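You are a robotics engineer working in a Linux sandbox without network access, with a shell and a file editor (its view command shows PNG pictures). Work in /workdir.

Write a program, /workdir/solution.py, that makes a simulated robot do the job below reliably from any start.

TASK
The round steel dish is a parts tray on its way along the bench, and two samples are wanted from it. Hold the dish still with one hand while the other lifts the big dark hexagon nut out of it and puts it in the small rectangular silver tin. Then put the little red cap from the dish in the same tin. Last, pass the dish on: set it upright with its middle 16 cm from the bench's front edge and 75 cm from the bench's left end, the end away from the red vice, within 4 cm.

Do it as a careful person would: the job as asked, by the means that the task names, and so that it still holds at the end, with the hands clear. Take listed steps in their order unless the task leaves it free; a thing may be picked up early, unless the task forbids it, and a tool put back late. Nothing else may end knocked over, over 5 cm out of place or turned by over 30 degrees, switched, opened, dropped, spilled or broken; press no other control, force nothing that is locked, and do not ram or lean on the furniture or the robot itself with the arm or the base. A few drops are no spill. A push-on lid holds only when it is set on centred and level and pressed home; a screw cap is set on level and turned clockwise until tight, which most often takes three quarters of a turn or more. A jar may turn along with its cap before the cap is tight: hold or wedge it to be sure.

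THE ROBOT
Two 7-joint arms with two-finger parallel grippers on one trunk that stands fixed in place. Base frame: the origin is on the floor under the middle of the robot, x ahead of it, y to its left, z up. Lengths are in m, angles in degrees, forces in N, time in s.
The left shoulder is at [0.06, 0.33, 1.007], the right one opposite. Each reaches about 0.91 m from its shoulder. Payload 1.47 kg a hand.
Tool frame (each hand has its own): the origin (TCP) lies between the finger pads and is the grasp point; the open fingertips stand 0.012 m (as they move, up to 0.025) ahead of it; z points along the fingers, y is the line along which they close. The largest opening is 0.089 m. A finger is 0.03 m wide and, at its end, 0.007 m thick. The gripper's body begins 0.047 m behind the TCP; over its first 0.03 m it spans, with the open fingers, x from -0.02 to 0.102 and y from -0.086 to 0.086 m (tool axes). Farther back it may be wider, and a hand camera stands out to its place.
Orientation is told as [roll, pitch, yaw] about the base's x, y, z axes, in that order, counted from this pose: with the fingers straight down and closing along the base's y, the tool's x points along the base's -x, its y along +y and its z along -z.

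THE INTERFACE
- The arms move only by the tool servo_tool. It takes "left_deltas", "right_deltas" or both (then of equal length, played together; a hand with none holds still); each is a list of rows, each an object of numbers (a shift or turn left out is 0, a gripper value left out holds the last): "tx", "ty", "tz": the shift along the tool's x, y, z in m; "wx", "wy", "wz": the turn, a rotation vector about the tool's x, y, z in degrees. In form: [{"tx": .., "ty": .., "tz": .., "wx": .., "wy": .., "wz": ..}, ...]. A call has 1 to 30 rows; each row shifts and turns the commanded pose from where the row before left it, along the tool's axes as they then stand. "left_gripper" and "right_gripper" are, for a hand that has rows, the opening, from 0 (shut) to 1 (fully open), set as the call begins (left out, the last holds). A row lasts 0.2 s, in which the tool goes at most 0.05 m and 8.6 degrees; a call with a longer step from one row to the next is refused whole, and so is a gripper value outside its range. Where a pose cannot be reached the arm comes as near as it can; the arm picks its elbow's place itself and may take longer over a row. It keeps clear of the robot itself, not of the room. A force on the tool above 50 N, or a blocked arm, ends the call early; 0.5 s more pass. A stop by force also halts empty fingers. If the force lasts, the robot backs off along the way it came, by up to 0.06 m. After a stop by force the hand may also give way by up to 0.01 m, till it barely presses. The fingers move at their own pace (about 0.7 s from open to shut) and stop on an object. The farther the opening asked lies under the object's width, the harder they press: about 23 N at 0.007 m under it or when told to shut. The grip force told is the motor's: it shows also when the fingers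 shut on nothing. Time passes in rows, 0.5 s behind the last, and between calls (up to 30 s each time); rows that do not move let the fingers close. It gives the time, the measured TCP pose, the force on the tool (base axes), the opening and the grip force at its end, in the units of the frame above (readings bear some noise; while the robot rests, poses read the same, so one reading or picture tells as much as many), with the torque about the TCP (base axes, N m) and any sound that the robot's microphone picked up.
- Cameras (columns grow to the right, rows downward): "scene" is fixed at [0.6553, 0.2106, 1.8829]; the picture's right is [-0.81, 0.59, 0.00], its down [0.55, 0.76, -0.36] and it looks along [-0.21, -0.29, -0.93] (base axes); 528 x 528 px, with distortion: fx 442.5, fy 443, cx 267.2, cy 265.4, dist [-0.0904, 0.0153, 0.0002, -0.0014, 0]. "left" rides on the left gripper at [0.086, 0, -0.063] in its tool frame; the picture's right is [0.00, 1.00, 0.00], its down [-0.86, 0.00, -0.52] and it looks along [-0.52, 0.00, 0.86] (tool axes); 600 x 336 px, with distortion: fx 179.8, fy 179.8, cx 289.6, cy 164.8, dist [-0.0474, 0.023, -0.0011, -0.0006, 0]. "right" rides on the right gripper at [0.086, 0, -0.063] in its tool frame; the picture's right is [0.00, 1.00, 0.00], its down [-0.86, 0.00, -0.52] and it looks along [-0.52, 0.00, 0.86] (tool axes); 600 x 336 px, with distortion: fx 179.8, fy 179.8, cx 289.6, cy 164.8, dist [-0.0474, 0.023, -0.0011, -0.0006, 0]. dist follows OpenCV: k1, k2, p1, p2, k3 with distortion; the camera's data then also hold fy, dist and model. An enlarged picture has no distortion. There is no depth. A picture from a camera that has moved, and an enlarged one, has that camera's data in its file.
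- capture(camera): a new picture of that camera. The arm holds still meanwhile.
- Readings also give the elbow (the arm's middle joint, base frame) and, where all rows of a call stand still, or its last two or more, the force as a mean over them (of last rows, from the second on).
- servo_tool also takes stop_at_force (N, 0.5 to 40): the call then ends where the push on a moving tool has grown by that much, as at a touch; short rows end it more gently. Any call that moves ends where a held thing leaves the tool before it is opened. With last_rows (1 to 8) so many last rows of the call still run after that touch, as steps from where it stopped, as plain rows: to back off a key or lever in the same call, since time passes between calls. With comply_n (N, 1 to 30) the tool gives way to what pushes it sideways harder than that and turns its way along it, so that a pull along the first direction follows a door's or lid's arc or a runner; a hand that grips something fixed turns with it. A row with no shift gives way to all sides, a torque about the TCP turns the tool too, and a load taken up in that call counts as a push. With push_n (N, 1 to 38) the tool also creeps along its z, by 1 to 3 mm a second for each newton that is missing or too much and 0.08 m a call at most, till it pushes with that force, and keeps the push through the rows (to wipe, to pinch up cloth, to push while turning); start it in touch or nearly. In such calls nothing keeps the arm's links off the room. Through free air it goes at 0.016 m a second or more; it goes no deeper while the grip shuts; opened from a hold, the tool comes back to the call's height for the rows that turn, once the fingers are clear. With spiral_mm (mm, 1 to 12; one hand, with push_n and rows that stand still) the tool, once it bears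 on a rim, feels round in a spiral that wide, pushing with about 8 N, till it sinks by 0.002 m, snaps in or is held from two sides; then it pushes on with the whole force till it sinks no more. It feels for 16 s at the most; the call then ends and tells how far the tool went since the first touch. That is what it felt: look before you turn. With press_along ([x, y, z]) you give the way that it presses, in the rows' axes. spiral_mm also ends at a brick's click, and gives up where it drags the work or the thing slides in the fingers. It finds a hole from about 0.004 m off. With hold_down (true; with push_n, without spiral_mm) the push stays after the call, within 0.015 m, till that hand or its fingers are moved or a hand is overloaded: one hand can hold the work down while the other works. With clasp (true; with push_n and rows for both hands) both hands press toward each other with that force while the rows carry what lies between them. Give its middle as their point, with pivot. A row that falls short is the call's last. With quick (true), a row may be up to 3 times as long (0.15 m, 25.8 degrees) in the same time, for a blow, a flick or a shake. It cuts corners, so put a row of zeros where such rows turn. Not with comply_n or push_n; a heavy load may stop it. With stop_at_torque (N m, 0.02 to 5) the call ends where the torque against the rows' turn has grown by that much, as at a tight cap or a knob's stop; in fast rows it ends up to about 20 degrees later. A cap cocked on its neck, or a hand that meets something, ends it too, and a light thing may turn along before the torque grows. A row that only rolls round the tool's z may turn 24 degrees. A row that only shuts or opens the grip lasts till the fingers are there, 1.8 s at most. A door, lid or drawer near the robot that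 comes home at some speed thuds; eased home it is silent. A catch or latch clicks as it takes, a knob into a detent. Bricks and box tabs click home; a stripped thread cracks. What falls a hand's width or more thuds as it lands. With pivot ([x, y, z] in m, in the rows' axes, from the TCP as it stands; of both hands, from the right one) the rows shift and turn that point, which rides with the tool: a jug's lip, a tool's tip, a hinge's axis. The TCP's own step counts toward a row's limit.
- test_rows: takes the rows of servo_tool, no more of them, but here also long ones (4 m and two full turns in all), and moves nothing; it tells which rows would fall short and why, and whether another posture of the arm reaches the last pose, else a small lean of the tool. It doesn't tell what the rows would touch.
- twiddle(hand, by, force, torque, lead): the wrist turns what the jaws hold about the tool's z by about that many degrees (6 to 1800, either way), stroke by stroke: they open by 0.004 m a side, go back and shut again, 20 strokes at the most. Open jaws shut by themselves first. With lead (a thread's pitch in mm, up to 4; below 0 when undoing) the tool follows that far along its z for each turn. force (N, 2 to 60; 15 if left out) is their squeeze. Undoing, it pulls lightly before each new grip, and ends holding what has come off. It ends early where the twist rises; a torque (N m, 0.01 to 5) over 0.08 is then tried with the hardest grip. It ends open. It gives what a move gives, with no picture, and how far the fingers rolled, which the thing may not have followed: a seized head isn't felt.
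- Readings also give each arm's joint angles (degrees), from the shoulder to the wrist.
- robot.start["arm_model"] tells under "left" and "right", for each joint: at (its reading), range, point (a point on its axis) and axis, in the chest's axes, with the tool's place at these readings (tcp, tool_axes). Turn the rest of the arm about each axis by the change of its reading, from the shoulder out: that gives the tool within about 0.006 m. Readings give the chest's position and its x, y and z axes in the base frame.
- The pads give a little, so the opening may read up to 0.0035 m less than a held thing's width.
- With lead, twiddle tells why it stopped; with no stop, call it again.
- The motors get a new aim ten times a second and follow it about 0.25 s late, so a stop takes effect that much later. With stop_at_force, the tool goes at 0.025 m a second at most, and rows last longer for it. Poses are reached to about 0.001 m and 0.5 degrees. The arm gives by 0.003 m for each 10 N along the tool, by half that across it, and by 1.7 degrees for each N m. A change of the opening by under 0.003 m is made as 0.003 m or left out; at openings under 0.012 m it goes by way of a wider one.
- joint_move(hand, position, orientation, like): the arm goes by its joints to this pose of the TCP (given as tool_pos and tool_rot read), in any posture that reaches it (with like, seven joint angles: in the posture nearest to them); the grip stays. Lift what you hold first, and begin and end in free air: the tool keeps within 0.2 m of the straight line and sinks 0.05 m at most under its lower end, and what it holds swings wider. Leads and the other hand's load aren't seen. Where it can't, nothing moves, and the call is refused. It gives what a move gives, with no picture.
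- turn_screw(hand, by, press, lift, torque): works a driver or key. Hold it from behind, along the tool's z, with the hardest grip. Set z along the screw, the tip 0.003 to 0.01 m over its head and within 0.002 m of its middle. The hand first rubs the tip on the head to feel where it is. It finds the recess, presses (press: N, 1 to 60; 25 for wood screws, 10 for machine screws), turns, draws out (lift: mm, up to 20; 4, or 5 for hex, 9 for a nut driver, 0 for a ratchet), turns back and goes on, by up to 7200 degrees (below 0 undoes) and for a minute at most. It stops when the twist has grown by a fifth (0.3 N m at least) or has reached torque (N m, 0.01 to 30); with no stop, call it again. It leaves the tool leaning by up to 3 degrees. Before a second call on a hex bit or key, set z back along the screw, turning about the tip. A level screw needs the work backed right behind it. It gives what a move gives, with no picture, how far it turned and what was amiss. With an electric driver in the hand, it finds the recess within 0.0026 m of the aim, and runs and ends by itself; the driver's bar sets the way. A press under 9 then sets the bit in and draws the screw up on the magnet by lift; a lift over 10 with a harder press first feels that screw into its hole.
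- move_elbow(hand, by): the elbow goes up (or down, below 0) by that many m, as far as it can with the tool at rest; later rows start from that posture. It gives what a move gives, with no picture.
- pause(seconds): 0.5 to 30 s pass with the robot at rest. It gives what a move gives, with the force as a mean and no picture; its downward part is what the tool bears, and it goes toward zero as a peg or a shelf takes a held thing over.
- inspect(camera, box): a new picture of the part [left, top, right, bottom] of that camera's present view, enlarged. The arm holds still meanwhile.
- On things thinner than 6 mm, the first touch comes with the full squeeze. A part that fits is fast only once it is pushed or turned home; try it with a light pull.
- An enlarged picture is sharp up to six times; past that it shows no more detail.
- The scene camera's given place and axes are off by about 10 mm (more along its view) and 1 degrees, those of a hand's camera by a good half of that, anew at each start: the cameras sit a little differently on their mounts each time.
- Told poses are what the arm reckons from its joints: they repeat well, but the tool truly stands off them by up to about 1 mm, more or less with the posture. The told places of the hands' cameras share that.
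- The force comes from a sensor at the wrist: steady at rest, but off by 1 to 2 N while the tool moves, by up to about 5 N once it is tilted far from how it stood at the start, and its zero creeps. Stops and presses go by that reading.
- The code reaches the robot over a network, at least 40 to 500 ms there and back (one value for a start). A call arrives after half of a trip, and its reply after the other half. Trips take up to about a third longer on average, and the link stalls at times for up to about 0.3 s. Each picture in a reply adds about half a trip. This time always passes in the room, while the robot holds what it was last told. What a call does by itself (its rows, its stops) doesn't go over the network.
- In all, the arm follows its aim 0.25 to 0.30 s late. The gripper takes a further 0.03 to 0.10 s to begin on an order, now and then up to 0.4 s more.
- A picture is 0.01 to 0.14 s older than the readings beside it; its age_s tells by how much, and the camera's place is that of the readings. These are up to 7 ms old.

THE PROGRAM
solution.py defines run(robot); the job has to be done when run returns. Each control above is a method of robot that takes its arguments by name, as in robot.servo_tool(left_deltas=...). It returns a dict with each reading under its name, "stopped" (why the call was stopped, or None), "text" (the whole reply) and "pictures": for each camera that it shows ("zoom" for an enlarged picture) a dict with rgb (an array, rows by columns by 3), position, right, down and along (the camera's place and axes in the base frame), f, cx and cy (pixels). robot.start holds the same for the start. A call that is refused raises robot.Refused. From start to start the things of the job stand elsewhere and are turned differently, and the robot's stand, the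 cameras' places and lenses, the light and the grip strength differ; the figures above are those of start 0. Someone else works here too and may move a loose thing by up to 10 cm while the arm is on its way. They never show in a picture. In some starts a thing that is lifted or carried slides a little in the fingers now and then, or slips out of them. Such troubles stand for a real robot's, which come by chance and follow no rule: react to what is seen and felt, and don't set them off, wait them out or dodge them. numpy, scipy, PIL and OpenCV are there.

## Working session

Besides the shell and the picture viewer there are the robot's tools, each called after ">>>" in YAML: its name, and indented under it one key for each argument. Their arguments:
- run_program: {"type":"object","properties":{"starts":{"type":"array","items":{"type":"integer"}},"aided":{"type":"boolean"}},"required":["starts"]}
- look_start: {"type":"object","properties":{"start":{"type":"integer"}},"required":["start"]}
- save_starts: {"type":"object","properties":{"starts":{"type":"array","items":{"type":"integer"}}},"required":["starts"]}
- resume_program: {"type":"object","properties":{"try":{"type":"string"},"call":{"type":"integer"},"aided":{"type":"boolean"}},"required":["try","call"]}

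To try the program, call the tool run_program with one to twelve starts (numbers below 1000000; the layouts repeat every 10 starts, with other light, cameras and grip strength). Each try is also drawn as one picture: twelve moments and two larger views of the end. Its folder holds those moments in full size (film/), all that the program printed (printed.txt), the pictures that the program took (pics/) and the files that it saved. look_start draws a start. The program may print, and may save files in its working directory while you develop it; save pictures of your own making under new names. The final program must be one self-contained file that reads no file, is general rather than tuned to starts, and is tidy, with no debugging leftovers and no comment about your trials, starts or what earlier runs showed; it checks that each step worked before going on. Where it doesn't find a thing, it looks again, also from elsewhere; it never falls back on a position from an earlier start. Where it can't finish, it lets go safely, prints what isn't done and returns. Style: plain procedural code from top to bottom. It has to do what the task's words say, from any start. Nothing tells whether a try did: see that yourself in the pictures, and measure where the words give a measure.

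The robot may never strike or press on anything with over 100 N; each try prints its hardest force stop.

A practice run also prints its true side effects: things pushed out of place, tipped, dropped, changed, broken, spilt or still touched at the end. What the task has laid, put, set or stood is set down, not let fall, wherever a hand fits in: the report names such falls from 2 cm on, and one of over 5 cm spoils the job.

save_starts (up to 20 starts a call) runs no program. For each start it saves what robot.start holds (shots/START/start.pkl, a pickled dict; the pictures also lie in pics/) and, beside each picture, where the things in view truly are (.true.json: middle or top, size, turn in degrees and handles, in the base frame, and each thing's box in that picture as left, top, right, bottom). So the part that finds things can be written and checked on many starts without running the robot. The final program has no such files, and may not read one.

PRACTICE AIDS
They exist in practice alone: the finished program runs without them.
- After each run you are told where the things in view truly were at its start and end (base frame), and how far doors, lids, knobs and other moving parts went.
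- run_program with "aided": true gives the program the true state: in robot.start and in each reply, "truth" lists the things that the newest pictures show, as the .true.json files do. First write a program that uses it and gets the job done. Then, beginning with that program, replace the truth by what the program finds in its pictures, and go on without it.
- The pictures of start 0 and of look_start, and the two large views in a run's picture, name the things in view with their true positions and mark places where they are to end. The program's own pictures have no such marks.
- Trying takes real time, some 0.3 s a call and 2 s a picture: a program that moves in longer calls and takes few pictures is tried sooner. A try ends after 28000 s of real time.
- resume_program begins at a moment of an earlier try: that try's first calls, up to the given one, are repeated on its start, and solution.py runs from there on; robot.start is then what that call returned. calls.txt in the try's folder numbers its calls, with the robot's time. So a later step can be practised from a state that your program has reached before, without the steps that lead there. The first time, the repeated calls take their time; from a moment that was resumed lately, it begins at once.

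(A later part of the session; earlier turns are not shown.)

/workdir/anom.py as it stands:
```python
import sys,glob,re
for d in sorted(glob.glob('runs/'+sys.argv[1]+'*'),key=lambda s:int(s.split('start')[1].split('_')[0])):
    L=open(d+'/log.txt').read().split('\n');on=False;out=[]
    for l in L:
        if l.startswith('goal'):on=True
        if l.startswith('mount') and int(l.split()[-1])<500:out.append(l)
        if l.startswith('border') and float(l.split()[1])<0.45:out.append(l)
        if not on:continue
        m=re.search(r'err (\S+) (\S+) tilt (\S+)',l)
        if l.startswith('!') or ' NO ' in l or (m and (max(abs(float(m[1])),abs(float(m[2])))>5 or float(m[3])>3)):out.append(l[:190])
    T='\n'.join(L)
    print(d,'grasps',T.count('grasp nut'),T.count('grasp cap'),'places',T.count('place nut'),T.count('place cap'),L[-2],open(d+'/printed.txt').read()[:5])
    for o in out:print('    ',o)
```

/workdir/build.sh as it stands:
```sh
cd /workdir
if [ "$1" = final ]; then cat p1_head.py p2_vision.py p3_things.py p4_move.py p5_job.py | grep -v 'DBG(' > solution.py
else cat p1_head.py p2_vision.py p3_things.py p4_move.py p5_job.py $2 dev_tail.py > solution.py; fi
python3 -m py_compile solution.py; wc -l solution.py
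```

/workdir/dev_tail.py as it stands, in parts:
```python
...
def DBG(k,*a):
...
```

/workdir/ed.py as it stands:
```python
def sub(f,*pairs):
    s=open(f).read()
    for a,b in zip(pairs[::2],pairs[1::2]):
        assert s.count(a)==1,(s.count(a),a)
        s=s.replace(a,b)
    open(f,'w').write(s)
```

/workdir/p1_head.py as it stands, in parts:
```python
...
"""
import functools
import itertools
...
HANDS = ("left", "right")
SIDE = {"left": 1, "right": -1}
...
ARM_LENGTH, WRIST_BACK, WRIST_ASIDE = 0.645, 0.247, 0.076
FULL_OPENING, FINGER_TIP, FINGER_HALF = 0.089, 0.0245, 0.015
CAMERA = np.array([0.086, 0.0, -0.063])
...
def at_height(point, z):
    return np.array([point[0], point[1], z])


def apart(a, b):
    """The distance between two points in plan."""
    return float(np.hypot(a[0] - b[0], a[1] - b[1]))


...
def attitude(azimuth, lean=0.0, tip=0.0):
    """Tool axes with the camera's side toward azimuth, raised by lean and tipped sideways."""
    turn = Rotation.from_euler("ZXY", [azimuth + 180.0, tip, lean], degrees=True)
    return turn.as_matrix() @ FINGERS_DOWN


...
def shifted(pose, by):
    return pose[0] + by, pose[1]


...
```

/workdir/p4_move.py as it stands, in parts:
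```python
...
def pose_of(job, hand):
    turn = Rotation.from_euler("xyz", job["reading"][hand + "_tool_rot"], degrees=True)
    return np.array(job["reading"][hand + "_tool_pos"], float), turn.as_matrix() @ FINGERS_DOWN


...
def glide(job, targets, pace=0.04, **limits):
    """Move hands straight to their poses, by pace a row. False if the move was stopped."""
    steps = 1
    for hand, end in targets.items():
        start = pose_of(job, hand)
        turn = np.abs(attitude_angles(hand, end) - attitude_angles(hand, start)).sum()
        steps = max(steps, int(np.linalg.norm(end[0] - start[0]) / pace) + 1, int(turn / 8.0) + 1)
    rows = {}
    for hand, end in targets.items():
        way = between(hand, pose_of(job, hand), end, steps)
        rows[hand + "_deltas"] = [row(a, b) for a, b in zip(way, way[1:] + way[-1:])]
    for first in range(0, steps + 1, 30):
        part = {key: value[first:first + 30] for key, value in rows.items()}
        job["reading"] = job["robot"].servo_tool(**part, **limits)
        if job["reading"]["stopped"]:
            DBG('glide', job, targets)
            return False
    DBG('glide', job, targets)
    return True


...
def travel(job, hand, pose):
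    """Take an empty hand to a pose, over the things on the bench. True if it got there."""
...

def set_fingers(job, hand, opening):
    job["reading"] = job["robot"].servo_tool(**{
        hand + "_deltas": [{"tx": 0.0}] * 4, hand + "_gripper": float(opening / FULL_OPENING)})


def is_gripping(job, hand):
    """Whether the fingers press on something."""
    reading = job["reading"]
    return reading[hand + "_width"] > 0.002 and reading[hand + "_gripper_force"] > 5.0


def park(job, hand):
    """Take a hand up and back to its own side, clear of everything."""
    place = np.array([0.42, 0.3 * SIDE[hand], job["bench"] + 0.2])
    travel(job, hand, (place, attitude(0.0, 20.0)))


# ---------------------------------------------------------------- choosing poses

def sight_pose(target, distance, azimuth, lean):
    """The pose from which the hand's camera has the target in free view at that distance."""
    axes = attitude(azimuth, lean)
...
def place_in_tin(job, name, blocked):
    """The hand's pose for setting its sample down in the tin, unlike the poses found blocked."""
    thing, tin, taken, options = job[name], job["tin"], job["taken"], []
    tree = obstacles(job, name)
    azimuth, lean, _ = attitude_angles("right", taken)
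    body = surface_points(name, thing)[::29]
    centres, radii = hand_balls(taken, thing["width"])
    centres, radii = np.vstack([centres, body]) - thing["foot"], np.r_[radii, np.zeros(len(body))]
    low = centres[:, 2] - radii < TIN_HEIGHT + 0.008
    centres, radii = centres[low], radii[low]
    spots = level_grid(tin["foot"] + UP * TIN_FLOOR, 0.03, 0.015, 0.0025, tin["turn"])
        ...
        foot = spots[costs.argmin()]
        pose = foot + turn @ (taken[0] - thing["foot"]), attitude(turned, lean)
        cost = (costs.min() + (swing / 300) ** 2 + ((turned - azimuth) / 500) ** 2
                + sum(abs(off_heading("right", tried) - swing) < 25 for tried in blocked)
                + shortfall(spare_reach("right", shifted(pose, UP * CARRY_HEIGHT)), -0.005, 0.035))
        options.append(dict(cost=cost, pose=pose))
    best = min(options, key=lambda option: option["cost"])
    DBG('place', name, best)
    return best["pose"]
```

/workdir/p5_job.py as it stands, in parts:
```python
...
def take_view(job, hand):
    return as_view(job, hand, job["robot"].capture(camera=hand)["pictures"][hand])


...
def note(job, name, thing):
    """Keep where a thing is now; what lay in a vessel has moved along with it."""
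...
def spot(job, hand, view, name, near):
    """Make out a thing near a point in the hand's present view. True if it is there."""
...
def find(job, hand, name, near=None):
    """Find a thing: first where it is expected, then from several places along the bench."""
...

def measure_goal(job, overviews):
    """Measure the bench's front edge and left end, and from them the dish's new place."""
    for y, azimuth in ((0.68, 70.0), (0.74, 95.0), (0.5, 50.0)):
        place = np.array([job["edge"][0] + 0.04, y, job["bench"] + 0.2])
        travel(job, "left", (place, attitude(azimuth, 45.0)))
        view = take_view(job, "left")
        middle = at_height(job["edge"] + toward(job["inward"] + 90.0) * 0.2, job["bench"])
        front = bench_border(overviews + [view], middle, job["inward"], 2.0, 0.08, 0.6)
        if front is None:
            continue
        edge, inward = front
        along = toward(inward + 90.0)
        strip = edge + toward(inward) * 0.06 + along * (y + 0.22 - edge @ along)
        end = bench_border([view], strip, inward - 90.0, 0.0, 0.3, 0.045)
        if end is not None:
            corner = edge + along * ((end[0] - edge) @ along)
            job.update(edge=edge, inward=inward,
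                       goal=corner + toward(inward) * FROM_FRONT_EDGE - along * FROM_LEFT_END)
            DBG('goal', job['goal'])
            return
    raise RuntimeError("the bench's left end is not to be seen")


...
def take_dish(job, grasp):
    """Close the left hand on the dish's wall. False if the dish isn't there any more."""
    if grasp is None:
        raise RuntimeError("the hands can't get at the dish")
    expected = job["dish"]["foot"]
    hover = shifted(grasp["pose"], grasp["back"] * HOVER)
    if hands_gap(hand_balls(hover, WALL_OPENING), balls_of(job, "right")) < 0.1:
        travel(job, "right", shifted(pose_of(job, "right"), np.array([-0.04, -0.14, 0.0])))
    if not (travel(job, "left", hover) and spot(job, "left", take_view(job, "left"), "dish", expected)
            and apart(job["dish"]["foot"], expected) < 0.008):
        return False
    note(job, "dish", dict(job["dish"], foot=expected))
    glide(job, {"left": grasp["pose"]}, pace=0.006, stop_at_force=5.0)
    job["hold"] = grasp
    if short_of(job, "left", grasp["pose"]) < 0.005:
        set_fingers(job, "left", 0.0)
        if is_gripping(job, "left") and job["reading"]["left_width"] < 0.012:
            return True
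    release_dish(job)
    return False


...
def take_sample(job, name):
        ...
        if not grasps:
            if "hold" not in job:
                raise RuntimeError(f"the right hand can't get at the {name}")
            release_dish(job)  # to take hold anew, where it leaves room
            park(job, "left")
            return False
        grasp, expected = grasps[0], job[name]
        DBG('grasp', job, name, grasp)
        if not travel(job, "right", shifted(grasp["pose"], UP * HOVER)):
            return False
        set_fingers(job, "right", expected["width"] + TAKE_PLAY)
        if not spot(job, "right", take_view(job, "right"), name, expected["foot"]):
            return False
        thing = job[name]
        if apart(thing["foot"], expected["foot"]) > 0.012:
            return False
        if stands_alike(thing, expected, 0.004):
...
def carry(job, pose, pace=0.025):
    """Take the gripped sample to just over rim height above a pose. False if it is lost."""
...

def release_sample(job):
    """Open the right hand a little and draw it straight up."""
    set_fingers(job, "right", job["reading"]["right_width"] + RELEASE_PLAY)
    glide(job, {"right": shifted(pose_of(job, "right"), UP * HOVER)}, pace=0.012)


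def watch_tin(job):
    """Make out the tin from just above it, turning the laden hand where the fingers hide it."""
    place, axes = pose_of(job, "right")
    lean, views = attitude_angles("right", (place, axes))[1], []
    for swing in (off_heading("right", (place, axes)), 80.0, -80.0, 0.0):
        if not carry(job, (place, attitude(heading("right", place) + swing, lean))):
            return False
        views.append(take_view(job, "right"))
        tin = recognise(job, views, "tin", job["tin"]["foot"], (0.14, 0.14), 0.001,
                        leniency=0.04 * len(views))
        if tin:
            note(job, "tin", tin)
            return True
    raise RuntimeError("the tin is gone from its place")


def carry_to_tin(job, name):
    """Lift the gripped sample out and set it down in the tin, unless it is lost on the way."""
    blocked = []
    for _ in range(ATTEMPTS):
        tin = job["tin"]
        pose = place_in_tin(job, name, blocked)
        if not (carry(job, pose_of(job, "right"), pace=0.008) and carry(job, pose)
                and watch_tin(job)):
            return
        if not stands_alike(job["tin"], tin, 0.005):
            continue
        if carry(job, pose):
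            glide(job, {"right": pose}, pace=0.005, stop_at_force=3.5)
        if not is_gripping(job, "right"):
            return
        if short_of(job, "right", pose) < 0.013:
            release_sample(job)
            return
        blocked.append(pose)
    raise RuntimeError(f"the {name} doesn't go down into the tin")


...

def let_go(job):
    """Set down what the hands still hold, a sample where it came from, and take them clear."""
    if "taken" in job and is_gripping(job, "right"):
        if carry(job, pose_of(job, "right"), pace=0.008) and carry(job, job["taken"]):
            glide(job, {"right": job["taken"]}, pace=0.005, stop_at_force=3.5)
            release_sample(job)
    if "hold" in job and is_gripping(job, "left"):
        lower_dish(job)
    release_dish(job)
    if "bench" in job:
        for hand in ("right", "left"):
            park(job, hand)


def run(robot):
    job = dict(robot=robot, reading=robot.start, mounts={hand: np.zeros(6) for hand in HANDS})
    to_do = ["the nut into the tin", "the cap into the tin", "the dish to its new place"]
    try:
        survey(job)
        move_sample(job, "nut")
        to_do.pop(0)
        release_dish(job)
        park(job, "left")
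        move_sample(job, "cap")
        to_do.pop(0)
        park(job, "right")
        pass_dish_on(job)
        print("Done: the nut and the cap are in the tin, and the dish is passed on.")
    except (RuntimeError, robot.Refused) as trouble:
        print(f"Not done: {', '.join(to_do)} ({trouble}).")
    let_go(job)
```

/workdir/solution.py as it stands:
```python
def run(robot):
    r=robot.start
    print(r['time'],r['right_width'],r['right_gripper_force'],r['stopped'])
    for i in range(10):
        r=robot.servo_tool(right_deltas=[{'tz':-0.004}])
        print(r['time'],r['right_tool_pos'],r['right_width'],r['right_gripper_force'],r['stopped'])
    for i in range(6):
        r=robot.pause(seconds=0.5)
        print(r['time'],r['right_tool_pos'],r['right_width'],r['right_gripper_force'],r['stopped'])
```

```bash
cd /workdir && python3 - <<'E'
from ed import sub
sub('p4_move.py',
'''def set_fingers(job, hand, opening):
    job["reading"]''','''def set_fingers(job, hand, opening):
    job["shut"][hand] = opening == 0.0
    job["reading"]''',
'''    """Whether the fingers press on something."""
    reading = job["reading"]
    return reading[hand + "_width"] > 0.002 and reading[hand + "_gripper_force"] > 5.0
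''','''    """Whether the fingers are told to shut and something keeps them apart."""
    return job["shut"][hand] and job["reading"][hand + "_width"] > 0.002
''',
'''    """Take a hand up and back to its own side, clear of everything."""
    place = np.array([0.42, 0.3 * SIDE[hand], job["bench"] + 0.2])
    travel(job, hand, (place, attitude(0.0, 20.0)))
''','''    """Take a hand up and back to its own side, and there undo any twist of the upper arm."""
    place = np.array([0.42, 0.3 * SIDE[hand], job["bench"] + 0.2])
    parked = travel(job, hand, (place, attitude(0.0, 20.0)))
    if parked and abs(job["reading"][hand + "_joint angles"][2]) > 45.0:
        with contextlib.suppress(job["robot"].Refused):
            job["reading"] = job["robot"].joint_move(
                hand=hand, position=job["reading"][hand + "_tool_pos"],
                orientation=job["reading"][hand + "_tool_rot"], like=PLAIN_POSTURE)
        DBG('unwound', hand, job['reading'][hand + '_joint angles'], job['reading']['time'], job['reading']['stopped'])
''')
sub('p1_head.py','import functools','import contextlib\nimport functools',
'FULL_OPENING, FINGER_TIP','PLAIN_POSTURE = [0.0, -40.0, 0.0, 130.0, 0.0, 70.0, 0.0]  # joint angles, elbow up\nFULL_OPENING, FINGER_TIP')
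sub('p5_job.py','''    measure_goal(job, overviews)
    park(job, "left")
''','''    measure_goal(job, overviews)
    for hand in HANDS:
        park(job, hand)
''',
'''    job = dict(robot=robot, reading=robot.start, mounts={hand: np.zeros(6) for hand in HANDS})
''','''    job = dict(robot=robot, reading=robot.start, shut=dict.fromkeys(HANDS, False),
               mounts={hand: np.zeros(6) for hand in HANDS})
''')
E
bash build.sh
```

```text
1157 solution.py
```

>>> run_program:
  starts: [50,52,54,55,59,64]
  aided: true

```text
start 50: the program ran to its end; ended at 184 s after 92 calls; force stops 0; side effects: none; picture: runs/016_start50/film.png
truly, at the start (base frame, m): steel parts dish middle [0.68, 0.0, 0.951], turned -90.0 degrees; head nut middle [0.688, -0.012, 0.954], turned -90.0 degrees; small rocker cover middle [0.582, -0.343, 0.95], turned 116.0 degrees; dust cap middle [0.655, 0.02, 0.951], turned -90.0 degrees; workbench front edge top [0.645, 0.05, 0.93], turned -90.0 degrees
truly, at the end (base frame, m): steel parts dish middle [0.68, 0.226, 0.951], turned -93.0 degrees; head nut middle [0.601, -0.333, 0.944], turned -92.0 degrees; small rocker cover middle [0.582, -0.343, 0.95], turned 116.0 degrees; dust cap middle [0.563, -0.353, 0.941], turned -106.0 degrees; workbench front edge top [0.645, 0.05, 0.93], turned -90.0 degrees; spanner drawer middle [0.671, -0.285, 0.8], slid to 0.0 (shut 0.0, open 0.34); wire brush middle [0.821, 0.34, 0.948], turned -87.0 degrees
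truly, parts that move: spanner drawer slides from 0 (shut) to 340 (open) mm: 0 at the start, 0 to 0 on the way, 0 at the end
Done: the nut and the cap are in the tin, and the dish is passed on.

start 52: the program ran to its end; ended at 168 s after 93 calls; force stops 0; side effects: none; picture: runs/016_start52/film.png
truly, at the start (base frame, m): steel parts dish middle [0.58, -0.1, 0.951], turned -90.0 degrees; head nut middle [0.588, -0.112, 0.954], turned -90.0 degrees; small rocker cover middle [0.51, -0.399, 0.95], turned -94.0 degrees; dust cap middle [0.555, -0.08, 0.951], turned -90.0 degrees; workbench front edge top [0.545, -0.05, 0.93], turned -90.0 degrees
truly, at the end (base frame, m): steel parts dish middle [0.583, 0.14, 0.951], turned -91.0 degrees; head nut middle [0.532, -0.399, 0.944], turned -178.0 degrees; small rocker cover middle [0.51, -0.399, 0.95], turned -94.0 degrees; dust cap middle [0.493, -0.399, 0.941], turned -60.0 degrees; workbench front edge top [0.545, -0.05, 0.93], turned -90.0 degrees; wire brush middle [0.721, 0.24, 0.948], turned -87.0 degrees; spanner drawer middle [0.571, -0.385, 0.8], slid to 0.0 (shut 0.0, open 0.34); rubber mallet middle [0.745, -0.1, 0.959], turned -86.0 degrees; inlet valve middle [0.775, -0.53, 1.024], turned -90.0 degrees
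truly, parts that move: spanner drawer slides from 0 (shut) to 340 (open) mm: 0 at the start, 0 to 0 on the way, 0 at the end; gauge plunger slides from 0 (shut) to 10 (open) mm: 2 at the start, 2 to 2 on the way, 2 at the end; lamp switch turns from -12 (shut) to 12 (open) degrees: 12 at the start, 12 to 12 on the way, 12 at the end
Done: the nut and the cap are in the tin, and the dish is passed on.

start 54: the program ran to its end; ended at 183 s after 91 calls; force stops 0; side effects: none; picture: runs/016_start54/film.png
truly, at the start (base frame, m): steel parts dish middle [0.68, -0.05, 0.951], turned -90.0 degrees; head nut middle [0.688, -0.062, 0.954], turned -90.0 degrees; small rocker cover middle [0.73, -0.514, 0.95], turned 25.0 degrees; dust cap middle [0.655, -0.03, 0.951], turned -90.0 degrees; workbench front edge top [0.645, 0.0, 0.93], turned -90.0 degrees
truly, at the end (base frame, m): steel parts dish middle [0.683, 0.187, 0.951], turned -89.0 degrees; head nut middle [0.739, -0.535, 0.944], turned 174.0 degrees; small rocker cover middle [0.73, -0.514, 0.95], turned 25.0 degrees; dust cap middle [0.721, -0.499, 0.941], turned -139.0 degrees; workbench front edge top [0.645, 0.0, 0.93], turned -90.0 degrees; spanner drawer middle [0.671, -0.335, 0.8], slid to 0.0 (shut 0.0, open 0.34); wire brush middle [0.821, 0.29, 0.948], turned -87.0 degrees
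truly, parts that move: spanner drawer slides from 0 (shut) to 340 (open) mm: 0 at the start, 0 to 0 on the way, 0 at the end; gauge plunger slides from 0 (shut) to 10 (open) mm: 2 at the start, 2 to 2 on the way, 2 at the end
Done: the nut and the cap are in the tin, and the dish is passed on.

start 55: the program ran to its end; ended at 213 s after 99 calls; force stops 0; side effects: none; picture: runs/016_start55/film.png
truly, at the start (base frame, m): steel parts dish middle [0.63, -0.05, 0.951], turned -90.0 degrees; head nut middle [0.638, -0.062, 0.954], turned -90.0 degrees; small rocker cover middle [0.548, -0.381, 0.95], turned 91.0 degrees; dust cap middle [0.605, -0.03, 0.951], turned -90.0 degrees; workbench front edge top [0.595, 0.0, 0.93], turned -90.0 degrees
truly, at the end (base frame, m): steel parts dish middle [0.634, 0.188, 0.951], turned -91.0 degrees; head nut middle [0.567, -0.382, 0.944], turned -176.0 degrees; small rocker cover middle [0.548, -0.381, 0.95], turned 91.0 degrees; dust cap middle [0.527, -0.382, 0.941], turned -73.0 degrees; workbench front edge top [0.595, 0.0, 0.93], turned -90.0 degrees; spanner drawer middle [0.621, -0.335, 0.8], slid to 0.0 (shut 0.0, open 0.34); wire brush middle [0.771, 0.29, 0.948], turned -87.0 degrees; rubber mallet middle [0.795, -0.05, 0.959], turned -86.0 degrees
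truly, parts that move: spanner drawer slides from 0 (shut) to 340 (open) mm: 0 at the start, 0 to 0 on the way, 0 at the end; gauge plunger slides from 0 (shut) to 10 (open) mm: 2 at the start, 2 to 2 on the way, 2 at the end; socket drawer slides from 0 (shut) to 340 (open) mm: 0 at the start, 0 to 0 on the way, 0 at the end
Done: the nut and the cap are in the tin, and the dish is passed on.

start 59: the program ran to its end; ended at 171 s after 95 calls; force stops 0; side effects: none; picture: runs/016_start59/film.png
truly, at the start (base frame, m): steel parts dish middle [0.68, -0.05, 0.951], turned -90.0 degrees; head nut middle [0.688, -0.062, 0.954], turned -90.0 degrees; small rocker cover middle [0.657, -0.336, 0.95], turned 153.0 degrees; dust cap middle [0.655, -0.03, 0.951], turned -90.0 degrees; workbench front edge top [0.645, 0.0, 0.93], turned -90.0 degrees
truly, at the end (base frame, m): steel parts dish middle [0.682, 0.187, 0.951], turned -90.0 degrees; head nut middle [0.666, -0.316, 0.944], turned -60.0 degrees; small rocker cover middle [0.657, -0.336, 0.95], turned 153.0 degrees; dust cap middle [0.648, -0.354, 0.941], turned -75.0 degrees; workbench front edge top [0.645, 0.0, 0.93], turned -90.0 degrees; spanner drawer middle [0.672, -0.335, 0.8], slid to 0.0 (shut 0.0, open 0.34); wire brush middle [0.821, 0.29, 0.948], turned -87.0 degrees
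truly, parts that move: spanner drawer slides from 0 (shut) to 340 (open) mm: 0 at the start, 0 to 0 on the way, 0 at the end; gauge plunger slides from 0 (shut) to 10 (open) mm: 2 at the start, 2 to 2 on the way, 2 at the end
Done: the nut and the cap are in the tin, and the dish is passed on.

start 64: the program ran to its end; ended at 172 s after 97 calls; force stops 0; side effects: none; picture: runs/016_start64/film.png
truly, at the start (base frame, m): steel parts dish middle [0.68, -0.05, 0.951], turned -90.0 degrees; head nut middle [0.688, -0.062, 0.954], turned -90.0 degrees; small rocker cover middle [0.73, -0.514, 0.95], turned 25.0 degrees; dust cap middle [0.655, -0.03, 0.951], turned -90.0 degrees; workbench front edge top [0.645, 0.0, 0.93], turned -90.0 degrees
truly, at the end (base frame, m): steel parts dish middle [0.682, 0.187, 0.951], turned -90.0 degrees; head nut middle [0.745, -0.533, 0.944], turned -175.0 degrees; small rocker cover middle [0.731, -0.513, 0.95], turned 26.0 degrees; dust cap middle [0.724, -0.501, 0.941], turned -128.0 degrees; workbench front edge top [0.645, 0.0, 0.93], turned -90.0 degrees; spanner drawer middle [0.672, -0.335, 0.8], slid to 0.0 (shut 0.0, open 0.34); wire brush middle [0.821, 0.29, 0.948], turned -87.0 degrees
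truly, parts that move: spanner drawer slides from 0 (shut) to 340 (open) mm: 0 at the start, 0 to 0 on the way, 0 at the end; gauge plunger slides from 0 (shut) to 10 (open) mm: 2 at the start, 2 to 2 on the way, 2 at the end
Done: the nut and the cap are in the tin, and the dish is passed on.
```

```bash
cd /workdir && cat > jr.py <<'E'
import glob,re,sys,numpy as np
for d in sorted(glob.glob('runs/'+sys.argv[1]+'*')):
    L=open(d+'/log.txt').read().split('goal',1)[1].split('\n')
    for h in('left','right'):
        J=np.array([[float(x) for x in re.search(r' J (.*?) \|',l)[1].split()] for l in L if 'glide '+h in l and ' 0.420 ' not in l])
        print(d[-7:],h,J.min(0),J.max(0))
E
python3 anom.py 016 | cut -c1-150; python3 jr.py 016; grep -h -B1 unwound runs/016*/log.txt | sed -E 's/ w .* t / t /'
```

```text
runs/016_start50 grasps 1 1 places 1 1 cpu 16.312705549999997 pics 30 Done:
     border 0.41 (array([0.524, 0.   , 0.936]), 0.0)
     ! glide right 0.596 -0.336 0.963 29 20 0 e 2.8 w 0.03 F 0.2 0.0 0.5 stopped in row 11 (right hand): the force on the tool changed by as much as t
     ! glide left 0.669 0.307 0.973 10 -0 21 e 12.9 w 0.0041 F 0.0 -2.9 2.9 stopped in row 5 (left hand): the force on the tool changed by as much as 
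runs/016_start52 grasps 1 1 places 1 1 cpu 16.853523454 pics 30 Done:
runs/016_start54 grasps 1 1 places 1 1 cpu 16.480008192 pics 30 Done:
runs/016_start55 grasps 1 1 places 1 1 cpu 17.1917006 pics 32 Done:
     ! glide right 0.524 -0.383 0.961 -6 5 0 e 5.9 w 0.0148 F -0.1 0.0 0.6 stopped in row 11 (right hand): the force on the tool changed by as much as
runs/016_start59 grasps 1 1 places 1 1 cpu 16.489113077 pics 30 Done:
runs/016_start64 grasps 1 1 places 2 1 cpu 18.478870230000002 pics 31 Done:
     border 0.44 (array([0.524, 0.   , 0.932]), 0.0)
start50 left [ 22.  -5. -42.  64.  -5.  46. -22.] [ 63.  40. -36. 113.  50.  86.  11.]
start50 right [  9. -29. -33.  67. -20.  42. -44.] [ 49.  33.  -6. 134.  18.  67.  15.]
start52 left [  6. -18.  -5.  74.  -1.  36. -83.] [ 45.  29.   8. 126.  22.  80.  12.]
start52 right [  34.  -47. -142.   88.  -32.   48.  -58.] [142.  60. -30. 140.  52.  90.  27.]
start54 left [ 24.  -3. -37.  58.  -2.  47. -14.] [ 59.  42. -29. 110.  44.  82.  18.]
start54 right [ 14. -14. -57.  54.  -5.  47. -23.] [ 61.  52. -31. 119.  29.  79.  41.]
start55 left [ 12. -12. -22.  72. -16.  37. -22.] [ 44.  28.   1. 120.  30.  89.  88.]
start55 right [ 20. -39. -57.  70. -28.  43. -86.] [ 51.  32. -21. 140.  34.  81.  56.]
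start59 left [ 29.  -3. -47.  57.  -3.  48. -17.] [ 67.  44. -38. 110.  51.  84.  15.]
start59 right [-142.  -43.   40.   63.  -29.   47.  -86.] [-12.  35. 130. 120.  40.  81.  16.]
start64 left [ 14.  -2. -22.  58.  -1.  47. -11.] [ 43.  40. -13. 110.  36.  79.  22.]
start64 right [ 16. -13. -56.  58.  -4.  47. -23.] [ 61.  50. -35. 118.  30.  76.  34.]
  glide right 0.420 -0.300 1.129 -0 20 0 e 1.0 t 135.1 J 115 58 -143 127 43 87 -34 |
unwound right [0.8, -38.1, 3.5, 130.1, 1.0, 68.2, 3.5] 140.1 None
--
  glide right 0.420 -0.300 1.129 -0 20 0 e 1.4 t 138.2 J -134 44 154 129 -27 74 28 |
unwound right [0.5, -38.0, 3.5, 130.1, 1.1, 68.1, 3.5] 142.3 None
```

```bash
cd /workdir && python3 - <<'E'
from ed import sub
sub('p4_move.py',
'''

# ---------------------------------------------------------------- choosing poses
''','''

def reach(job, hand, pose):
    """Travel to a pose; if the arm falls short of it, once more from its plain posture."""
    if travel(job, hand, pose):
        return True
    park(job, hand)
    return travel(job, hand, pose)


# ---------------------------------------------------------------- choosing poses
''',
'''    """The hand's pose for setting its sample down in the tin, unlike the poses found blocked."""
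''','''    """A pose, unlike those found blocked, for setting the sample down in the tin, or None."""
''',
'''    return best["pose"]
''','''    return best["pose"] if np.isfinite(best["cost"]) else None
''')
sub('p5_job.py',
'''    if not (travel(job, "left", hover) and spot(job, "left", take_view(job, "left"), "dish", expected)
            and apart(job["dish"]["foot"], expected) < 0.008):
''','''    if not (reach(job, "left", hover)
            and spot(job, "left", take_view(job, "left"), "dish", expected)
            and apart(job["dish"]["foot"], expected) < 0.008):
''',
'if not travel(job, "right", shifted(grasp["pose"], UP * HOVER)):','if not reach(job, "right", shifted(grasp["pose"], UP * HOVER)):',
'''    raise RuntimeError("the tin is gone from its place")
''','''    return False
''',
'''    """Lift the gripped sample out and set it down in the tin, unless it is lost on the way."""
''','''    """Lift the gripped sample out and set it down in the tin, as far as that can be done."""
''',
'''        if not (carry(job, pose_of(job, "right"), pace=0.008) and carry(job, pose)
                and watch_tin(job)):
''','''        if not (pose and lift(job) and carry(job, pose) and watch_tin(job)):
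''',
'''        blocked.append(pose)
    raise RuntimeError(f"the {name} doesn't go down into the tin")
''','''        blocked.append(pose)
''',
'''def release_sample(job):''','''def lift(job):
    return carry(job, pose_of(job, "right"), pace=0.008)


def release_sample(job):''',
'''def watch_tin(job):''','''def put_back(job):
    """Set the gripped sample down where it was taken."""
    if lift(job) and carry(job, job["taken"]):
        glide(job, {"right": job["taken"]}, pace=0.005, stop_at_force=3.5)
        release_sample(job)


def watch_tin(job):''',
'''            carry_to_tin(job, name)
            place, axes = pose_of(job, "right")
            near = at_height(place + axes[:, 2] * FINGER_TIP, job["bench"] + TIN_FLOOR)
            del job[name]
''','''            carry_to_tin(job, name)
            if is_gripping(job, "right"):  # the tin is gone, or this grip doesn't get into it
                put_back(job)
                find(job, "right", "tin", job["tin"]["foot"])
            else:
                place, axes = pose_of(job, "right")
                near = at_height(place + axes[:, 2] * FINGER_TIP, job["bench"] + TIN_FLOOR)
            del job[name]
''',
'''    """Set down what the hands still hold, a sample where it came from, and take them clear."""
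    if "taken" in job and is_gripping(job, "right"):
        if carry(job, pose_of(job, "right"), pace=0.008) and carry(job, job["taken"]):
            glide(job, {"right": job["taken"]}, pace=0.005, stop_at_force=3.5)
            release_sample(job)
''','''    """Set down what the hands still hold, and take them clear."""
    if "taken" in job and is_gripping(job, "right"):
        put_back(job)
''',
'''    let_go(job)
''','''    with contextlib.suppress(robot.Refused):
        let_go(job)
''')
E
cat x_move.py x_drop.py; sed -n '/grasp nut/,/grasp cap/p' runs/016_start64/log.txt | sed -E 's/ J .*//' | cut -c1-150
```

```text
# practice harness: false beliefs
_H=dict(done=set())
def _rng(job):
    if 'rng' not in _H:
        _H['rng']=np.random.default_rng(int(np.asarray(job['robot'].start['pictures']['scene']['rgb'],float).mean()*10))
    return _H['rng']
def _fake(job,key,name,p=0.6):
    r=_rng(job)
    if key in _H['done']:return
    _H['done'].add(key)
    if r.random()>p:return
    while True:
        d=toward(r.uniform(0,360))*r.choice([0.03,0.06,0.1,0.1])
        q=job[name]['foot']+d
        if 0.06<q[0]-job['edge'][0]<0.22:break
    DBG('! HARNESS belief',key,name,d.round(3))
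    note(job,name,dict(job[name],foot=q,turn=job[name]['turn']+r.uniform(-20,20)*(name=='tin')))
_hold=hold_dish_still
def hold_dish_still(job):
    _fake(job,'hold','dish');return _hold(job)
_ctt=carry_to_tin
def carry_to_tin(job,name):
    _fake(job,'carry'+name,'tin',0.8);return _ctt(job,name)
_ts=take_sample
def take_sample(job,name):
    if name=='cap':_fake(job,'takecap','dish')
    return _ts(job,name)
_wg=wall_grasps
def wall_grasps(job,destination):
    if destination is job['goal']:_fake(job,'pass','dish')
    return _wg(job,destination)


# practice harness: drops and false beliefs
import os
_H=dict(n=0,done=set())
def _rng(job):
    if 'rng' not in _H:
        s=job['robot'].start
        _H['rng']=np.random.default_rng(int(np.asarray(s['pictures']['scene']['rgb'],float).mean()*10)+SEED)
    return _H['rng']
SEED=0
_carry=carry
def carry(job,pose,pace=0.025):
    name='nut' if job['reading']['right_width']>0.018 else 'cap'
    if pace==0.025 and name not in _H['done']:
        _H['done'].add(name);r=_rng(job)
        p,R=pose_of(job,'right');d=at_height(pose[0]-p,0);L=np.linalg.norm(d)
        s=r.choice([0.02,0.045,0.06,0.08,0.15,L-0.07,L-0.05])
        a=attitude_angles('right',(p,R))
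        extra=r.choice([0,40]) if name=='nut' else 0
        q=(p+d/L*s+UP*0.004*(extra>0),attitude(a[0]-(60 if extra and a[0]>60 else 0),a[1]+extra))
        DBG('! HARNESS drop',name,round(s,3),extra)
        glide(job,{'right':q},0.025)
        set_fingers(job,'right',0.05);set_fingers(job,'right',0.0)
        return False
    return _carry(job,pose,pace)
grasp nut 30 20 0 cost 0.40 gap 0.017 left 0.0059 [-1.1, 0.1, 0.1]
  glide right 0.685 -0.066 1.030 30 20 0 e 1.5 w 0.0281 F 0.3 -0.2 0.0  t 68.3
  glide right 0.685 -0.066 1.024 30 20 0 e 1.4 w 0.0281 F 0.3 -0.4 0.2  t 70.0
  see nut #20 0.690 -0.064 0.944 0.0 60 dish 0.68 ok err 0 -2 tilt 1
  glide right 0.686 -0.066 1.009 30 20 0 e 0.3 w 0.0439 F 0.3 -0.3 0.5  t 74.2
  glide right 0.686 -0.066 0.974 30 20 0 e 0.4 w 0.0439 F 0.3 -0.1 0.3  t 76.6
place nut -56 20 0 cost 0.59
  glide right 0.686 -0.066 1.012 30 20 0 e 0.6 w 0.03 F 0.3 -0.2 -0.7  t 81.9
  glide right 0.735 -0.530 1.012 -56 20 0 e 2.8 w 0.03 F 0.4 0.0 -0.6  t 86.7
  glide right 0.735 -0.530 1.012 -56 20 0 e 0.6 w 0.03 F 0.4 -0.1 -0.7  t 87.7
  see tin #21 0.734 -0.514 0.930 114.0 180 bench 0.74 ok err 4 0 tilt 0
place nut -55 20 0 cost 0.60
  glide right 0.740 -0.528 1.012 -55 20 0 e 0.5 w 0.03 F 0.7 -0.2 -0.7  t 91.3
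  see tin #22 0.731 -0.514 0.930 114.0 180 bench 0.70 ok err 1 0 tilt 0
  glide right 0.740 -0.528 0.964 -55 20 0 e 1.0 w 0.03 F 0.6 -0.4 -0.7  t 94.7
  glide right 0.740 -0.528 1.014 -55 20 -0 e 0.3 w 0.0376 F 0.3 -0.6 0.4  t 98.1
  glide right 0.740 -0.528 1.030 -55 20 -0 e 0.5 w 0.0376 F 0.4 -0.3 0.3  t 99.1
  glide right 0.672 -0.514 1.077 -17 25 0 e 0.4 w 0.0376 F 0.5 0.0 0.1  t 101.1
  see tin #23 0.731 -0.515 0.930 114.0 180 bench 0.93 ok err 0 -2 tilt 0
  see nut #24 0.746 -0.534 0.934 33.0 60 tin 0.86 ok err 1 -1 tilt 0
  glide left 0.709 0.036 1.023 -20 15 20 e 0.7 w 0.0281 F 0.2 0.6 -0.2  t 106.2
  glide left 0.420 0.300 1.130 0 20 0 e 1.0 w 0.0281 F 0.3 0.6 -0.5  t 109.2
grasp cap -15 15 0 cost 0.15 gap 0.262 left 0.0281 [0.3, 0.6, -0.5]
```

```bash
cd /workdir && cat > x_far.py <<'E'


# practice harness: tin believed far away
_H=set()
_ctt=carry_to_tin
def carry_to_tin(job,name):
    if name not in _H:
        _H.add(name)
        q=job['tin']['foot'].copy()
        if name=='nut':q[0]=0.9
        else:q[1]+=0.2
        DBG('! HARNESS belief',name,q.round(3))
        note(job,'tin',dict(job['tin'],foot=q))
    return _ctt(job,name)
E
bash build.sh dev x_far.py
```

```text
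1192 solution.py
```

>>> run_program:
  starts: [61,64,67,68]
  aided: true

```text
start 61: the program ran to its end; ended at 306 s after 171 calls; force stops 0; side effects: none; picture: runs/017_start61/film.png
truly, at the start (base frame, m): steel parts dish middle [0.68, -0.1, 0.951], turned -90.0 degrees; head nut middle [0.688, -0.112, 0.954], turned -90.0 degrees; small rocker cover middle [0.609, -0.501, 0.95], turned 114.0 degrees; dust cap middle [0.655, -0.08, 0.951], turned -90.0 degrees; workbench front edge top [0.645, -0.05, 0.93], turned -90.0 degrees
truly, at the end (base frame, m): steel parts dish middle [0.684, 0.138, 0.951], turned -91.0 degrees; head nut middle [0.629, -0.493, 0.944], turned -157.0 degrees; small rocker cover middle [0.609, -0.501, 0.95], turned 114.0 degrees; dust cap middle [0.591, -0.511, 0.941], turned -40.0 degrees; workbench front edge top [0.645, -0.05, 0.93], turned -90.0 degrees; spanner drawer middle [0.672, -0.385, 0.8], slid to 0.0 (shut 0.0, open 0.34)
truly, parts that move: spanner drawer slides from 0 (shut) to 340 (open) mm: 0 at the start, 0 to 0 on the way, 0 at the end; gauge plunger slides from 0 (shut) to 10 (open) mm: 2 at the start, 2 to 2 on the way, 2 at the end; lamp switch turns from -12 (shut) to 12 (open) degrees: 12 at the start, 12 to 12 on the way, 12 at the end; socket drawer slides from 0 (shut) to 340 (open) mm: 0 at the start, 0 to 0 on the way, 0 at the end
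Done: the nut and the cap are in the tin, and the dish is passed on.

start 64: the program ran to its end; ended at 262 s after 147 calls; force stops 0; side effects: none; picture: runs/017_start64/film.png
truly, at the start (base frame, m): steel parts dish middle [0.68, -0.05, 0.951], turned -90.0 degrees; head nut middle [0.688, -0.062, 0.954], turned -90.0 degrees; small rocker cover middle [0.73, -0.514, 0.95], turned 25.0 degrees; dust cap middle [0.655, -0.03, 0.951], turned -90.0 degrees; workbench front edge top [0.645, 0.0, 0.93], turned -90.0 degrees
truly, at the end (base frame, m): steel parts dish middle [0.683, 0.187, 0.951], turned -88.0 degrees; head nut middle [0.736, -0.524, 0.944], turned -106.0 degrees; small rocker cover middle [0.73, -0.514, 0.95], turned 25.0 degrees; dust cap middle [0.719, -0.497, 0.941], turned -132.0 degrees; workbench front edge top [0.645, 0.0, 0.93], turned -90.0 degrees; spanner drawer middle [0.672, -0.335, 0.8], slid to 0.0 (shut 0.0, open 0.34); wire brush middle [0.821, 0.29, 0.948], turned -87.0 degrees
truly, parts that move: spanner drawer slides from 0 (shut) to 340 (open) mm: 0 at the start, 0 to 0 on the way, 0 at the end; gauge plunger slides from 0 (shut) to 10 (open) mm: 2 at the start, 2 to 2 on the way, 2 at the end
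Done: the nut and the cap are in the tin, and the dish is passed on.

start 67: the program ran to its end; ended at 252 s after 143 calls; force stops 0; side effects: none; picture: runs/017_start67/film.png
truly, at the start (base frame, m): steel parts dish middle [0.68, -0.05, 0.951], turned -90.0 degrees; head nut middle [0.688, -0.062, 0.954], turned -90.0 degrees; small rocker cover middle [0.619, -0.413, 0.95], turned -160.0 degrees; dust cap middle [0.655, -0.03, 0.951], turned -90.0 degrees; workbench front edge top [0.645, 0.0, 0.93], turned -90.0 degrees
truly, at the end (base frame, m): steel parts dish middle [0.68, -0.052, 0.951], turned -89.0 degrees; head nut middle [0.627, -0.432, 0.944], turned 171.0 degrees; small rocker cover middle [0.619, -0.413, 0.95], turned -160.0 degrees; dust cap middle [0.612, -0.102, 0.937], turned 104.0 degrees; workbench front edge top [0.645, 0.0, 0.93], turned -90.0 degrees; spanner drawer middle [0.671, -0.335, 0.8], slid to 0.0 (shut 0.0, open 0.34); wire brush middle [0.821, 0.29, 0.948], turned -87.0 degrees
truly, parts that move: spanner drawer slides from 0 (shut) to 340 (open) mm: 0 at the start, 0 to 0 on the way, 0 at the end; gauge plunger slides from 0 (shut) to 10 (open) mm: 2 at the start, 2 to 2 on the way, 2 at the end; lamp switch turns from -12 (shut) to 12 (open) degrees: 12 at the start, 12 to 12 on the way, 12 at the end; socket drawer slides from 0 (shut) to 340 (open) mm: 0 at the start, 0 to 0 on the way, 0 at the end
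Not done: the cap into the tin, the dish to its new place (the cap keeps getting away).

start 68: the program ran to its end; ended at 286 s after 156 calls; force stops 0; side effects: valve was pushed out of place; picture: runs/017_start68/film.png
truly, at the start (base frame, m): steel parts dish middle [0.58, -0.05, 0.951], turned -90.0 degrees; head nut middle [0.588, -0.062, 0.954], turned -90.0 degrees; small rocker cover middle [0.589, -0.459, 0.95], turned 153.0 degrees; dust cap middle [0.555, -0.03, 0.951], turned -90.0 degrees; workbench front edge top [0.545, 0.0, 0.93], turned -90.0 degrees
truly, at the end (base frame, m): steel parts dish middle [0.582, 0.187, 0.951], turned -91.0 degrees; head nut middle [0.597, -0.44, 0.944], turned -104.0 degrees; small rocker cover middle [0.589, -0.459, 0.95], turned 153.0 degrees; dust cap middle [0.578, -0.476, 0.941], turned -49.0 degrees; workbench front edge top [0.545, 0.0, 0.93], turned -90.0 degrees; wire brush middle [0.721, 0.29, 0.948], turned -87.0 degrees; spanner drawer middle [0.571, -0.335, 0.8], slid to 0.0 (shut 0.0, open 0.34); rubber mallet middle [0.745, -0.05, 0.959], turned -86.0 degrees
truly, parts that move: spanner drawer slides from 0 (shut) to 340 (open) mm: 0 at the start, 0 to 0 on the way, 0 at the end; gauge plunger slides from 0 (shut) to 10 (open) mm: 2 at the start, 2 to 2 on the way, 2 at the end
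Done: the nut and the cap are in the tin, and the dish is passed on.
```

```bash
cd /workdir && sed -n '/grasp cap/,$p' runs/017_start67/log.txt | sed -E 's/ J .*//' | cut -c1-170; echo; sed -n '/HARNESS belief nut/,/grasp nut/p' runs/017_start68/log.txt | sed -E 's/ J [^|]*\|//' | cut -c1-190
```

```text
grasp cap -15 15 0 cost 0.11 gap 0.264 left 0.028 [0.5, 1.0, -0.1]
  glide right 0.654 -0.030 1.030 -15 15 0 e 1.9 w 0.0376 F 0.3 0.1 0.9  t 158.6
  glide right 0.654 -0.030 1.022 -15 15 0 e 0.7 w 0.0376 F 0.4 0.1 1.2  t 159.8
  see cap #32 0.650 -0.061 0.944 0.0 15 dish 0.11 NO err 8 -2 tilt 0
  glide right 0.589 -0.065 1.077 27 25 0 e 1.2 w 0.0285 F 0.9 0.0 0.9  t 164.1
  see dish #33 0.682 -0.053 0.930 0.0 1 bench 0.79 ok err 2 -1 tilt 0
  see cap #33 0.641 -0.060 0.944 0.0 15 dish 1.00 ok err -1 -1 tilt 0
grasp cap 15 20 0 cost 0.55 gap 0.303 left 0.028 [0.1, 1.2, 0.2]
  glide right 0.637 -0.061 1.030 15 20 0 e 1.0 w 0.0285 F 0.3 -0.1 1.0  t 166.7
  glide right 0.637 -0.061 1.022 15 20 0 e 0.5 w 0.0285 F 0.4 0.0 0.7  t 167.9
  see cap #34 0.642 -0.059 0.944 0.0 15 dish 1.00 ok err -0 -0 tilt 0
  glide right 0.638 -0.060 1.007 15 20 0 e 0.7 w 0.0285 F 0.3 -0.1 0.8  t 171.0
  glide right 0.638 -0.060 0.972 15 20 0 e 0.8 w 0.0285 F 0.8 0.0 0.9  t 173.3
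! HARNESS belief cap [ 0.621 -0.214  0.93 ]
place cap 102 20 0 cost 0.36
  glide right 0.638 -0.060 1.011 15 20 0 e 0.4 w 0.0147 F 0.4 0.2 0.7  t 178.2
  glide right 0.619 -0.198 1.011 102 20 0 e 0.3 w 0.0147 F 0.2 -0.1 -0.3  t 181.3
  see tin #35 0.670 -0.078 0.930 9.0 180 bench 0.58 NO err 51 335 tilt 0
  glide right 0.619 -0.198 1.011 93 20 0 e 0.5 w 0.0147 F 0.4 0.0 -0.2  t 183.3
  see tin #36 0.670 -0.079 0.930 9.0 180 bench 0.54 NO err 51 334 tilt 0
! glide right 0.619 -0.198 1.011 -67 20 0 e 0.5 w 0.0 F 0.0 -0.3 1.1 stopped in row 22 (right hand): the held thing left the tool; the commanded t 189.1
  glide right 0.619 -0.197 1.030 -67 20 0 e 0.3 w 0.0 F 0.1 -0.2 0.9  t 191.4
  glide right 0.548 -0.221 1.077 13 25 -0 e 0.5 w 0.0 F 0.7 -0.1 0.8  t 194.5
  see dish #37 0.680 -0.053 0.930 0.0 1 bench 0.73 ok err -0 -1 tilt 0
  see tin #37 0.664 -0.084 0.930 150.0 180 bench 0.45 NO err 45 329 tilt 0
  see cap #37 0.641 -0.270 0.930 0.0 15 bench 1.00 ok err 0 -1 tilt 87
grasp cap 105 10 0 cost 1.24 gap 0.479 left 0.028 [0.2, 1.0, 0.0]
  glide right 0.645 -0.283 1.030 105 10 0 e 0.5 w 0.0 F 0.0 -0.2 0.0  t 199.6
  glide right 0.645 -0.283 1.007 105 10 0 e 0.6 w 0.0 F 0.2 -0.4 0.0  t 200.8
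  see cap #38 0.641 -0.271 0.930 0.0 15 bench 1.00 ok err 0 -2 tilt 87
  glide right 0.645 -0.284 0.992 105 10 0 e 0.5 w 0.0288 F 0.3 -0.1 0.1  t 204.3
! glide right 0.645 -0.284 0.957 105 10 0 e 0.4 w 0.0288 F 0.2 -0.5 0.5 stopped in row 9 (right hand): the force on the tool changed by as much as  t 206.9
  glide right 0.645 -0.284 0.958 105 10 0 e 0.3 w 0.0288 F -0.1 0.1 0.1  t 208.1
place cap 102 10 0 cost 0.26
  glide right 0.645 -0.284 1.010 105 10 0 e 0.5 w 0.0152 F 0.1 0.0 -0.1  t 213.4
! glide right 0.617 -0.198 1.010 102 10 0 e 1.2 w 0.0 F 0.1 -0.2 0.1 stopped in row 5 (right hand): the held thing left the tool; the commanded  t 215.0
  glide right 0.617 -0.197 1.030 102 10 0 e 0.3 w 0.0 F 0.0 -0.1 0.1  t 217.3
  glide right 0.542 -0.211 1.077 14 25 0 e 0.2 w 0.0 F 0.8 0.0 0.7  t 220.9
  see dish #39 0.680 -0.053 0.930 0.0 1 bench 0.72 ok err -0 -1 tilt 0
  see tin #39 0.675 -0.085 0.930 30.0 180 bench 0.39 NO err 56 328 tilt 0
  see cap #39 0.613 -0.102 0.930 0.0 15 bench 1.00 ok err 1 -0 tilt 87
grasp cap 30 5 0 cost 0.63 gap 0.340 left 0.028 [0.5, 1.1, 0.1]
  glide right 0.603 -0.108 1.030 30 5 0 e 1.2 w 0.0 F 0.5 -0.2 0.5  t 224.5
  glide right 0.603 -0.108 1.006 30 5 0 e 0.5 w 0.0 F 0.4 -0.1 0.6  t 225.6
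  see cap #40 0.605 -0.108 0.930 0.0 15 bench 0.00 NO err -7 -6 tilt 87
  glide right 0.602 -0.109 1.030 30 5 -0 e 0.6 w 0.0288 F 0.3 -0.2 0.1  t 228.8
  glide right 0.543 -0.131 1.077 22 25 0 e 0.8 w 0.0288 F 1.0 0.1 0.3  t 230.5
  see dish #41 0.683 -0.051 0.930 0.0 1 bench 0.84 ok err 3 1 tilt 0
  see tin #41 0.586 -0.333 0.930 15.0 180 bench 0.34 NO err -33 80 tilt 0
  see cap #41 0.613 -0.102 0.930 0.0 15 bench 1.00 ok err 1 -0 tilt 87
grasp cap 30 5 0 cost 0.60 gap 0.340 left 0.028 [0.6, 1.3, 0.1]
  glide right 0.603 -0.108 1.030 30 5 0 e 0.7 w 0.0288 F 0.2 -0.3 0.3  t 233.8
  glide right 0.603 -0.108 1.006 30 5 0 e 0.3 w 0.0288 F 0.3 0.0 0.6  t 235.0
  see cap #42 0.463 -0.252 0.930 0.0 15 bench 0.00 NO err -149 -150 tilt 87
  glide right 0.603 -0.108 1.030 30 5 0 e 0.4 w 0.0288 F 0.2 0.3 0.3  t 237.9
  glide right 0.543 -0.131 1.077 22 25 0 e 1.2 w 0.0288 F 0.8 0.0 0.7  t 239.7
  see dish #43 0.682 -0.051 0.930 0.0 1 bench 0.81 ok err 2 1 tilt 0
  see tin #43 0.586 -0.332 0.930 15.0 180 bench 0.34 NO err -33 81 tilt 0
  see cap #43 0.613 -0.102 0.930 0.0 15 bench 1.00 ok err 1 -0 tilt 87
grasp cap 30 5 0 cost 0.60 gap 0.340 left 0.028 [0.5, 0.9, 0.0]
  glide right 0.603 -0.108 1.030 30 5 0 e 0.2 w 0.0288 F 0.0 -0.1 0.5  t 243.2
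  glide right 0.603 -0.108 1.006 30 5 0 e 0.6 w 0.0288 F 0.4 -0.4 0.4  t 244.3
  see cap #44 0.463 -0.252 0.930 0.0 15 bench 0.00 NO err -149 -150 tilt 87
  glide right 0.602 -0.108 1.030 30 5 0 e 0.5 w 0.0288 F 0.4 -0.3 0.3  t 247.2
  glide right 0.543 -0.131 1.077 22 25 0 e 0.5 w 0.0288 F 0.6 -0.1 0.7  t 248.9
  see dish #45 0.684 -0.051 0.930 0.0 1 bench 0.81 ok err 4 1 tilt 0
  see tin #45 0.685 -0.085 0.930 39.0 180 bench 0.34 NO err 66 328 tilt 0
  see cap #45 0.613 -0.102 0.930 0.0 15 bench 1.00 ok err 1 -0 tilt 87
  glide right 0.420 -0.300 1.130 -0 20 0 e 0.3 w 0.0288 F 0.9 0.1 0.6  t 251.8
cpu 32.389687984 pics 46

! HARNESS belief nut [ 0.9   -0.458  0.93 ]
place nut -149 15 0 cost inf
  glide right 0.586 -0.066 1.012 90 15 0 e 1.0 w 0.03 F -0.1 -0.2 -1.0  t 89.2
  glide right 0.586 -0.066 0.974 90 15 0 e 0.5 w 0.03 F 0.1 0.0 0.9  t 91.6
  glide right 0.586 -0.066 1.023 90 15 0 e 0.5 w 0.0375 F -0.1 0.0 -0.3  t 95.1
  glide right 0.808 -0.444 1.062 -9 35 0 e 1.5 w 0.0375 F 0.2 -0.6 0.5  t 99.0
  see tin #21 0.784 -0.512 0.930 123.0 180 bench 0.24 NO err 195 -53 tilt 0
  glide right 0.800 -0.497 1.045 21 45 0 e 1.4 w 0.0375 F 0.1 -0.3 0.4  t 101.8 heard:thud
  see tin #22 0.801 -0.545 0.930 0.0 180 bench 0.35 NO err 212 -86 tilt 0
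  glide right 0.478 -0.517 1.117 -24 25 0 e 0.1 w 0.0375 F 0.3 -0.8 0.6  t 105.1
  see tin #23 0.587 -0.460 0.930 63.0 180 bench 0.90 ok err -2 -1 tilt 0
  glide right 0.513 -0.442 1.077 -14 25 0 e 0.8 w 0.0375 F 0.2 -0.6 0.4  t 107.7
  see tin #24 0.588 -0.459 0.930 63.0 180 bench 0.89 ok err -1 -0 tilt 0
  glide right 0.558 -0.108 1.088 57 15 0 e 2.7 w 0.0375 F 0.0 -0.3 -0.2  t 111.4
  glide right 0.558 -0.108 1.088 57 15 0 e 1.3 w 0.0375 F 0.1 -0.3 0.5  t 112.5
  see dish #25 0.579 -0.050 0.930 0.0 1 bench 0.73 ok err -0 1 tilt 0
  see nut #26 0.586 -0.063 0.944 0.0 60 dish 0.84 ok err 0 0 tilt 0
grasp nut 90 10 0 cost 0.20 gap 0.019 left 0.0057 [-0.1, -0.2, 1.1]
```

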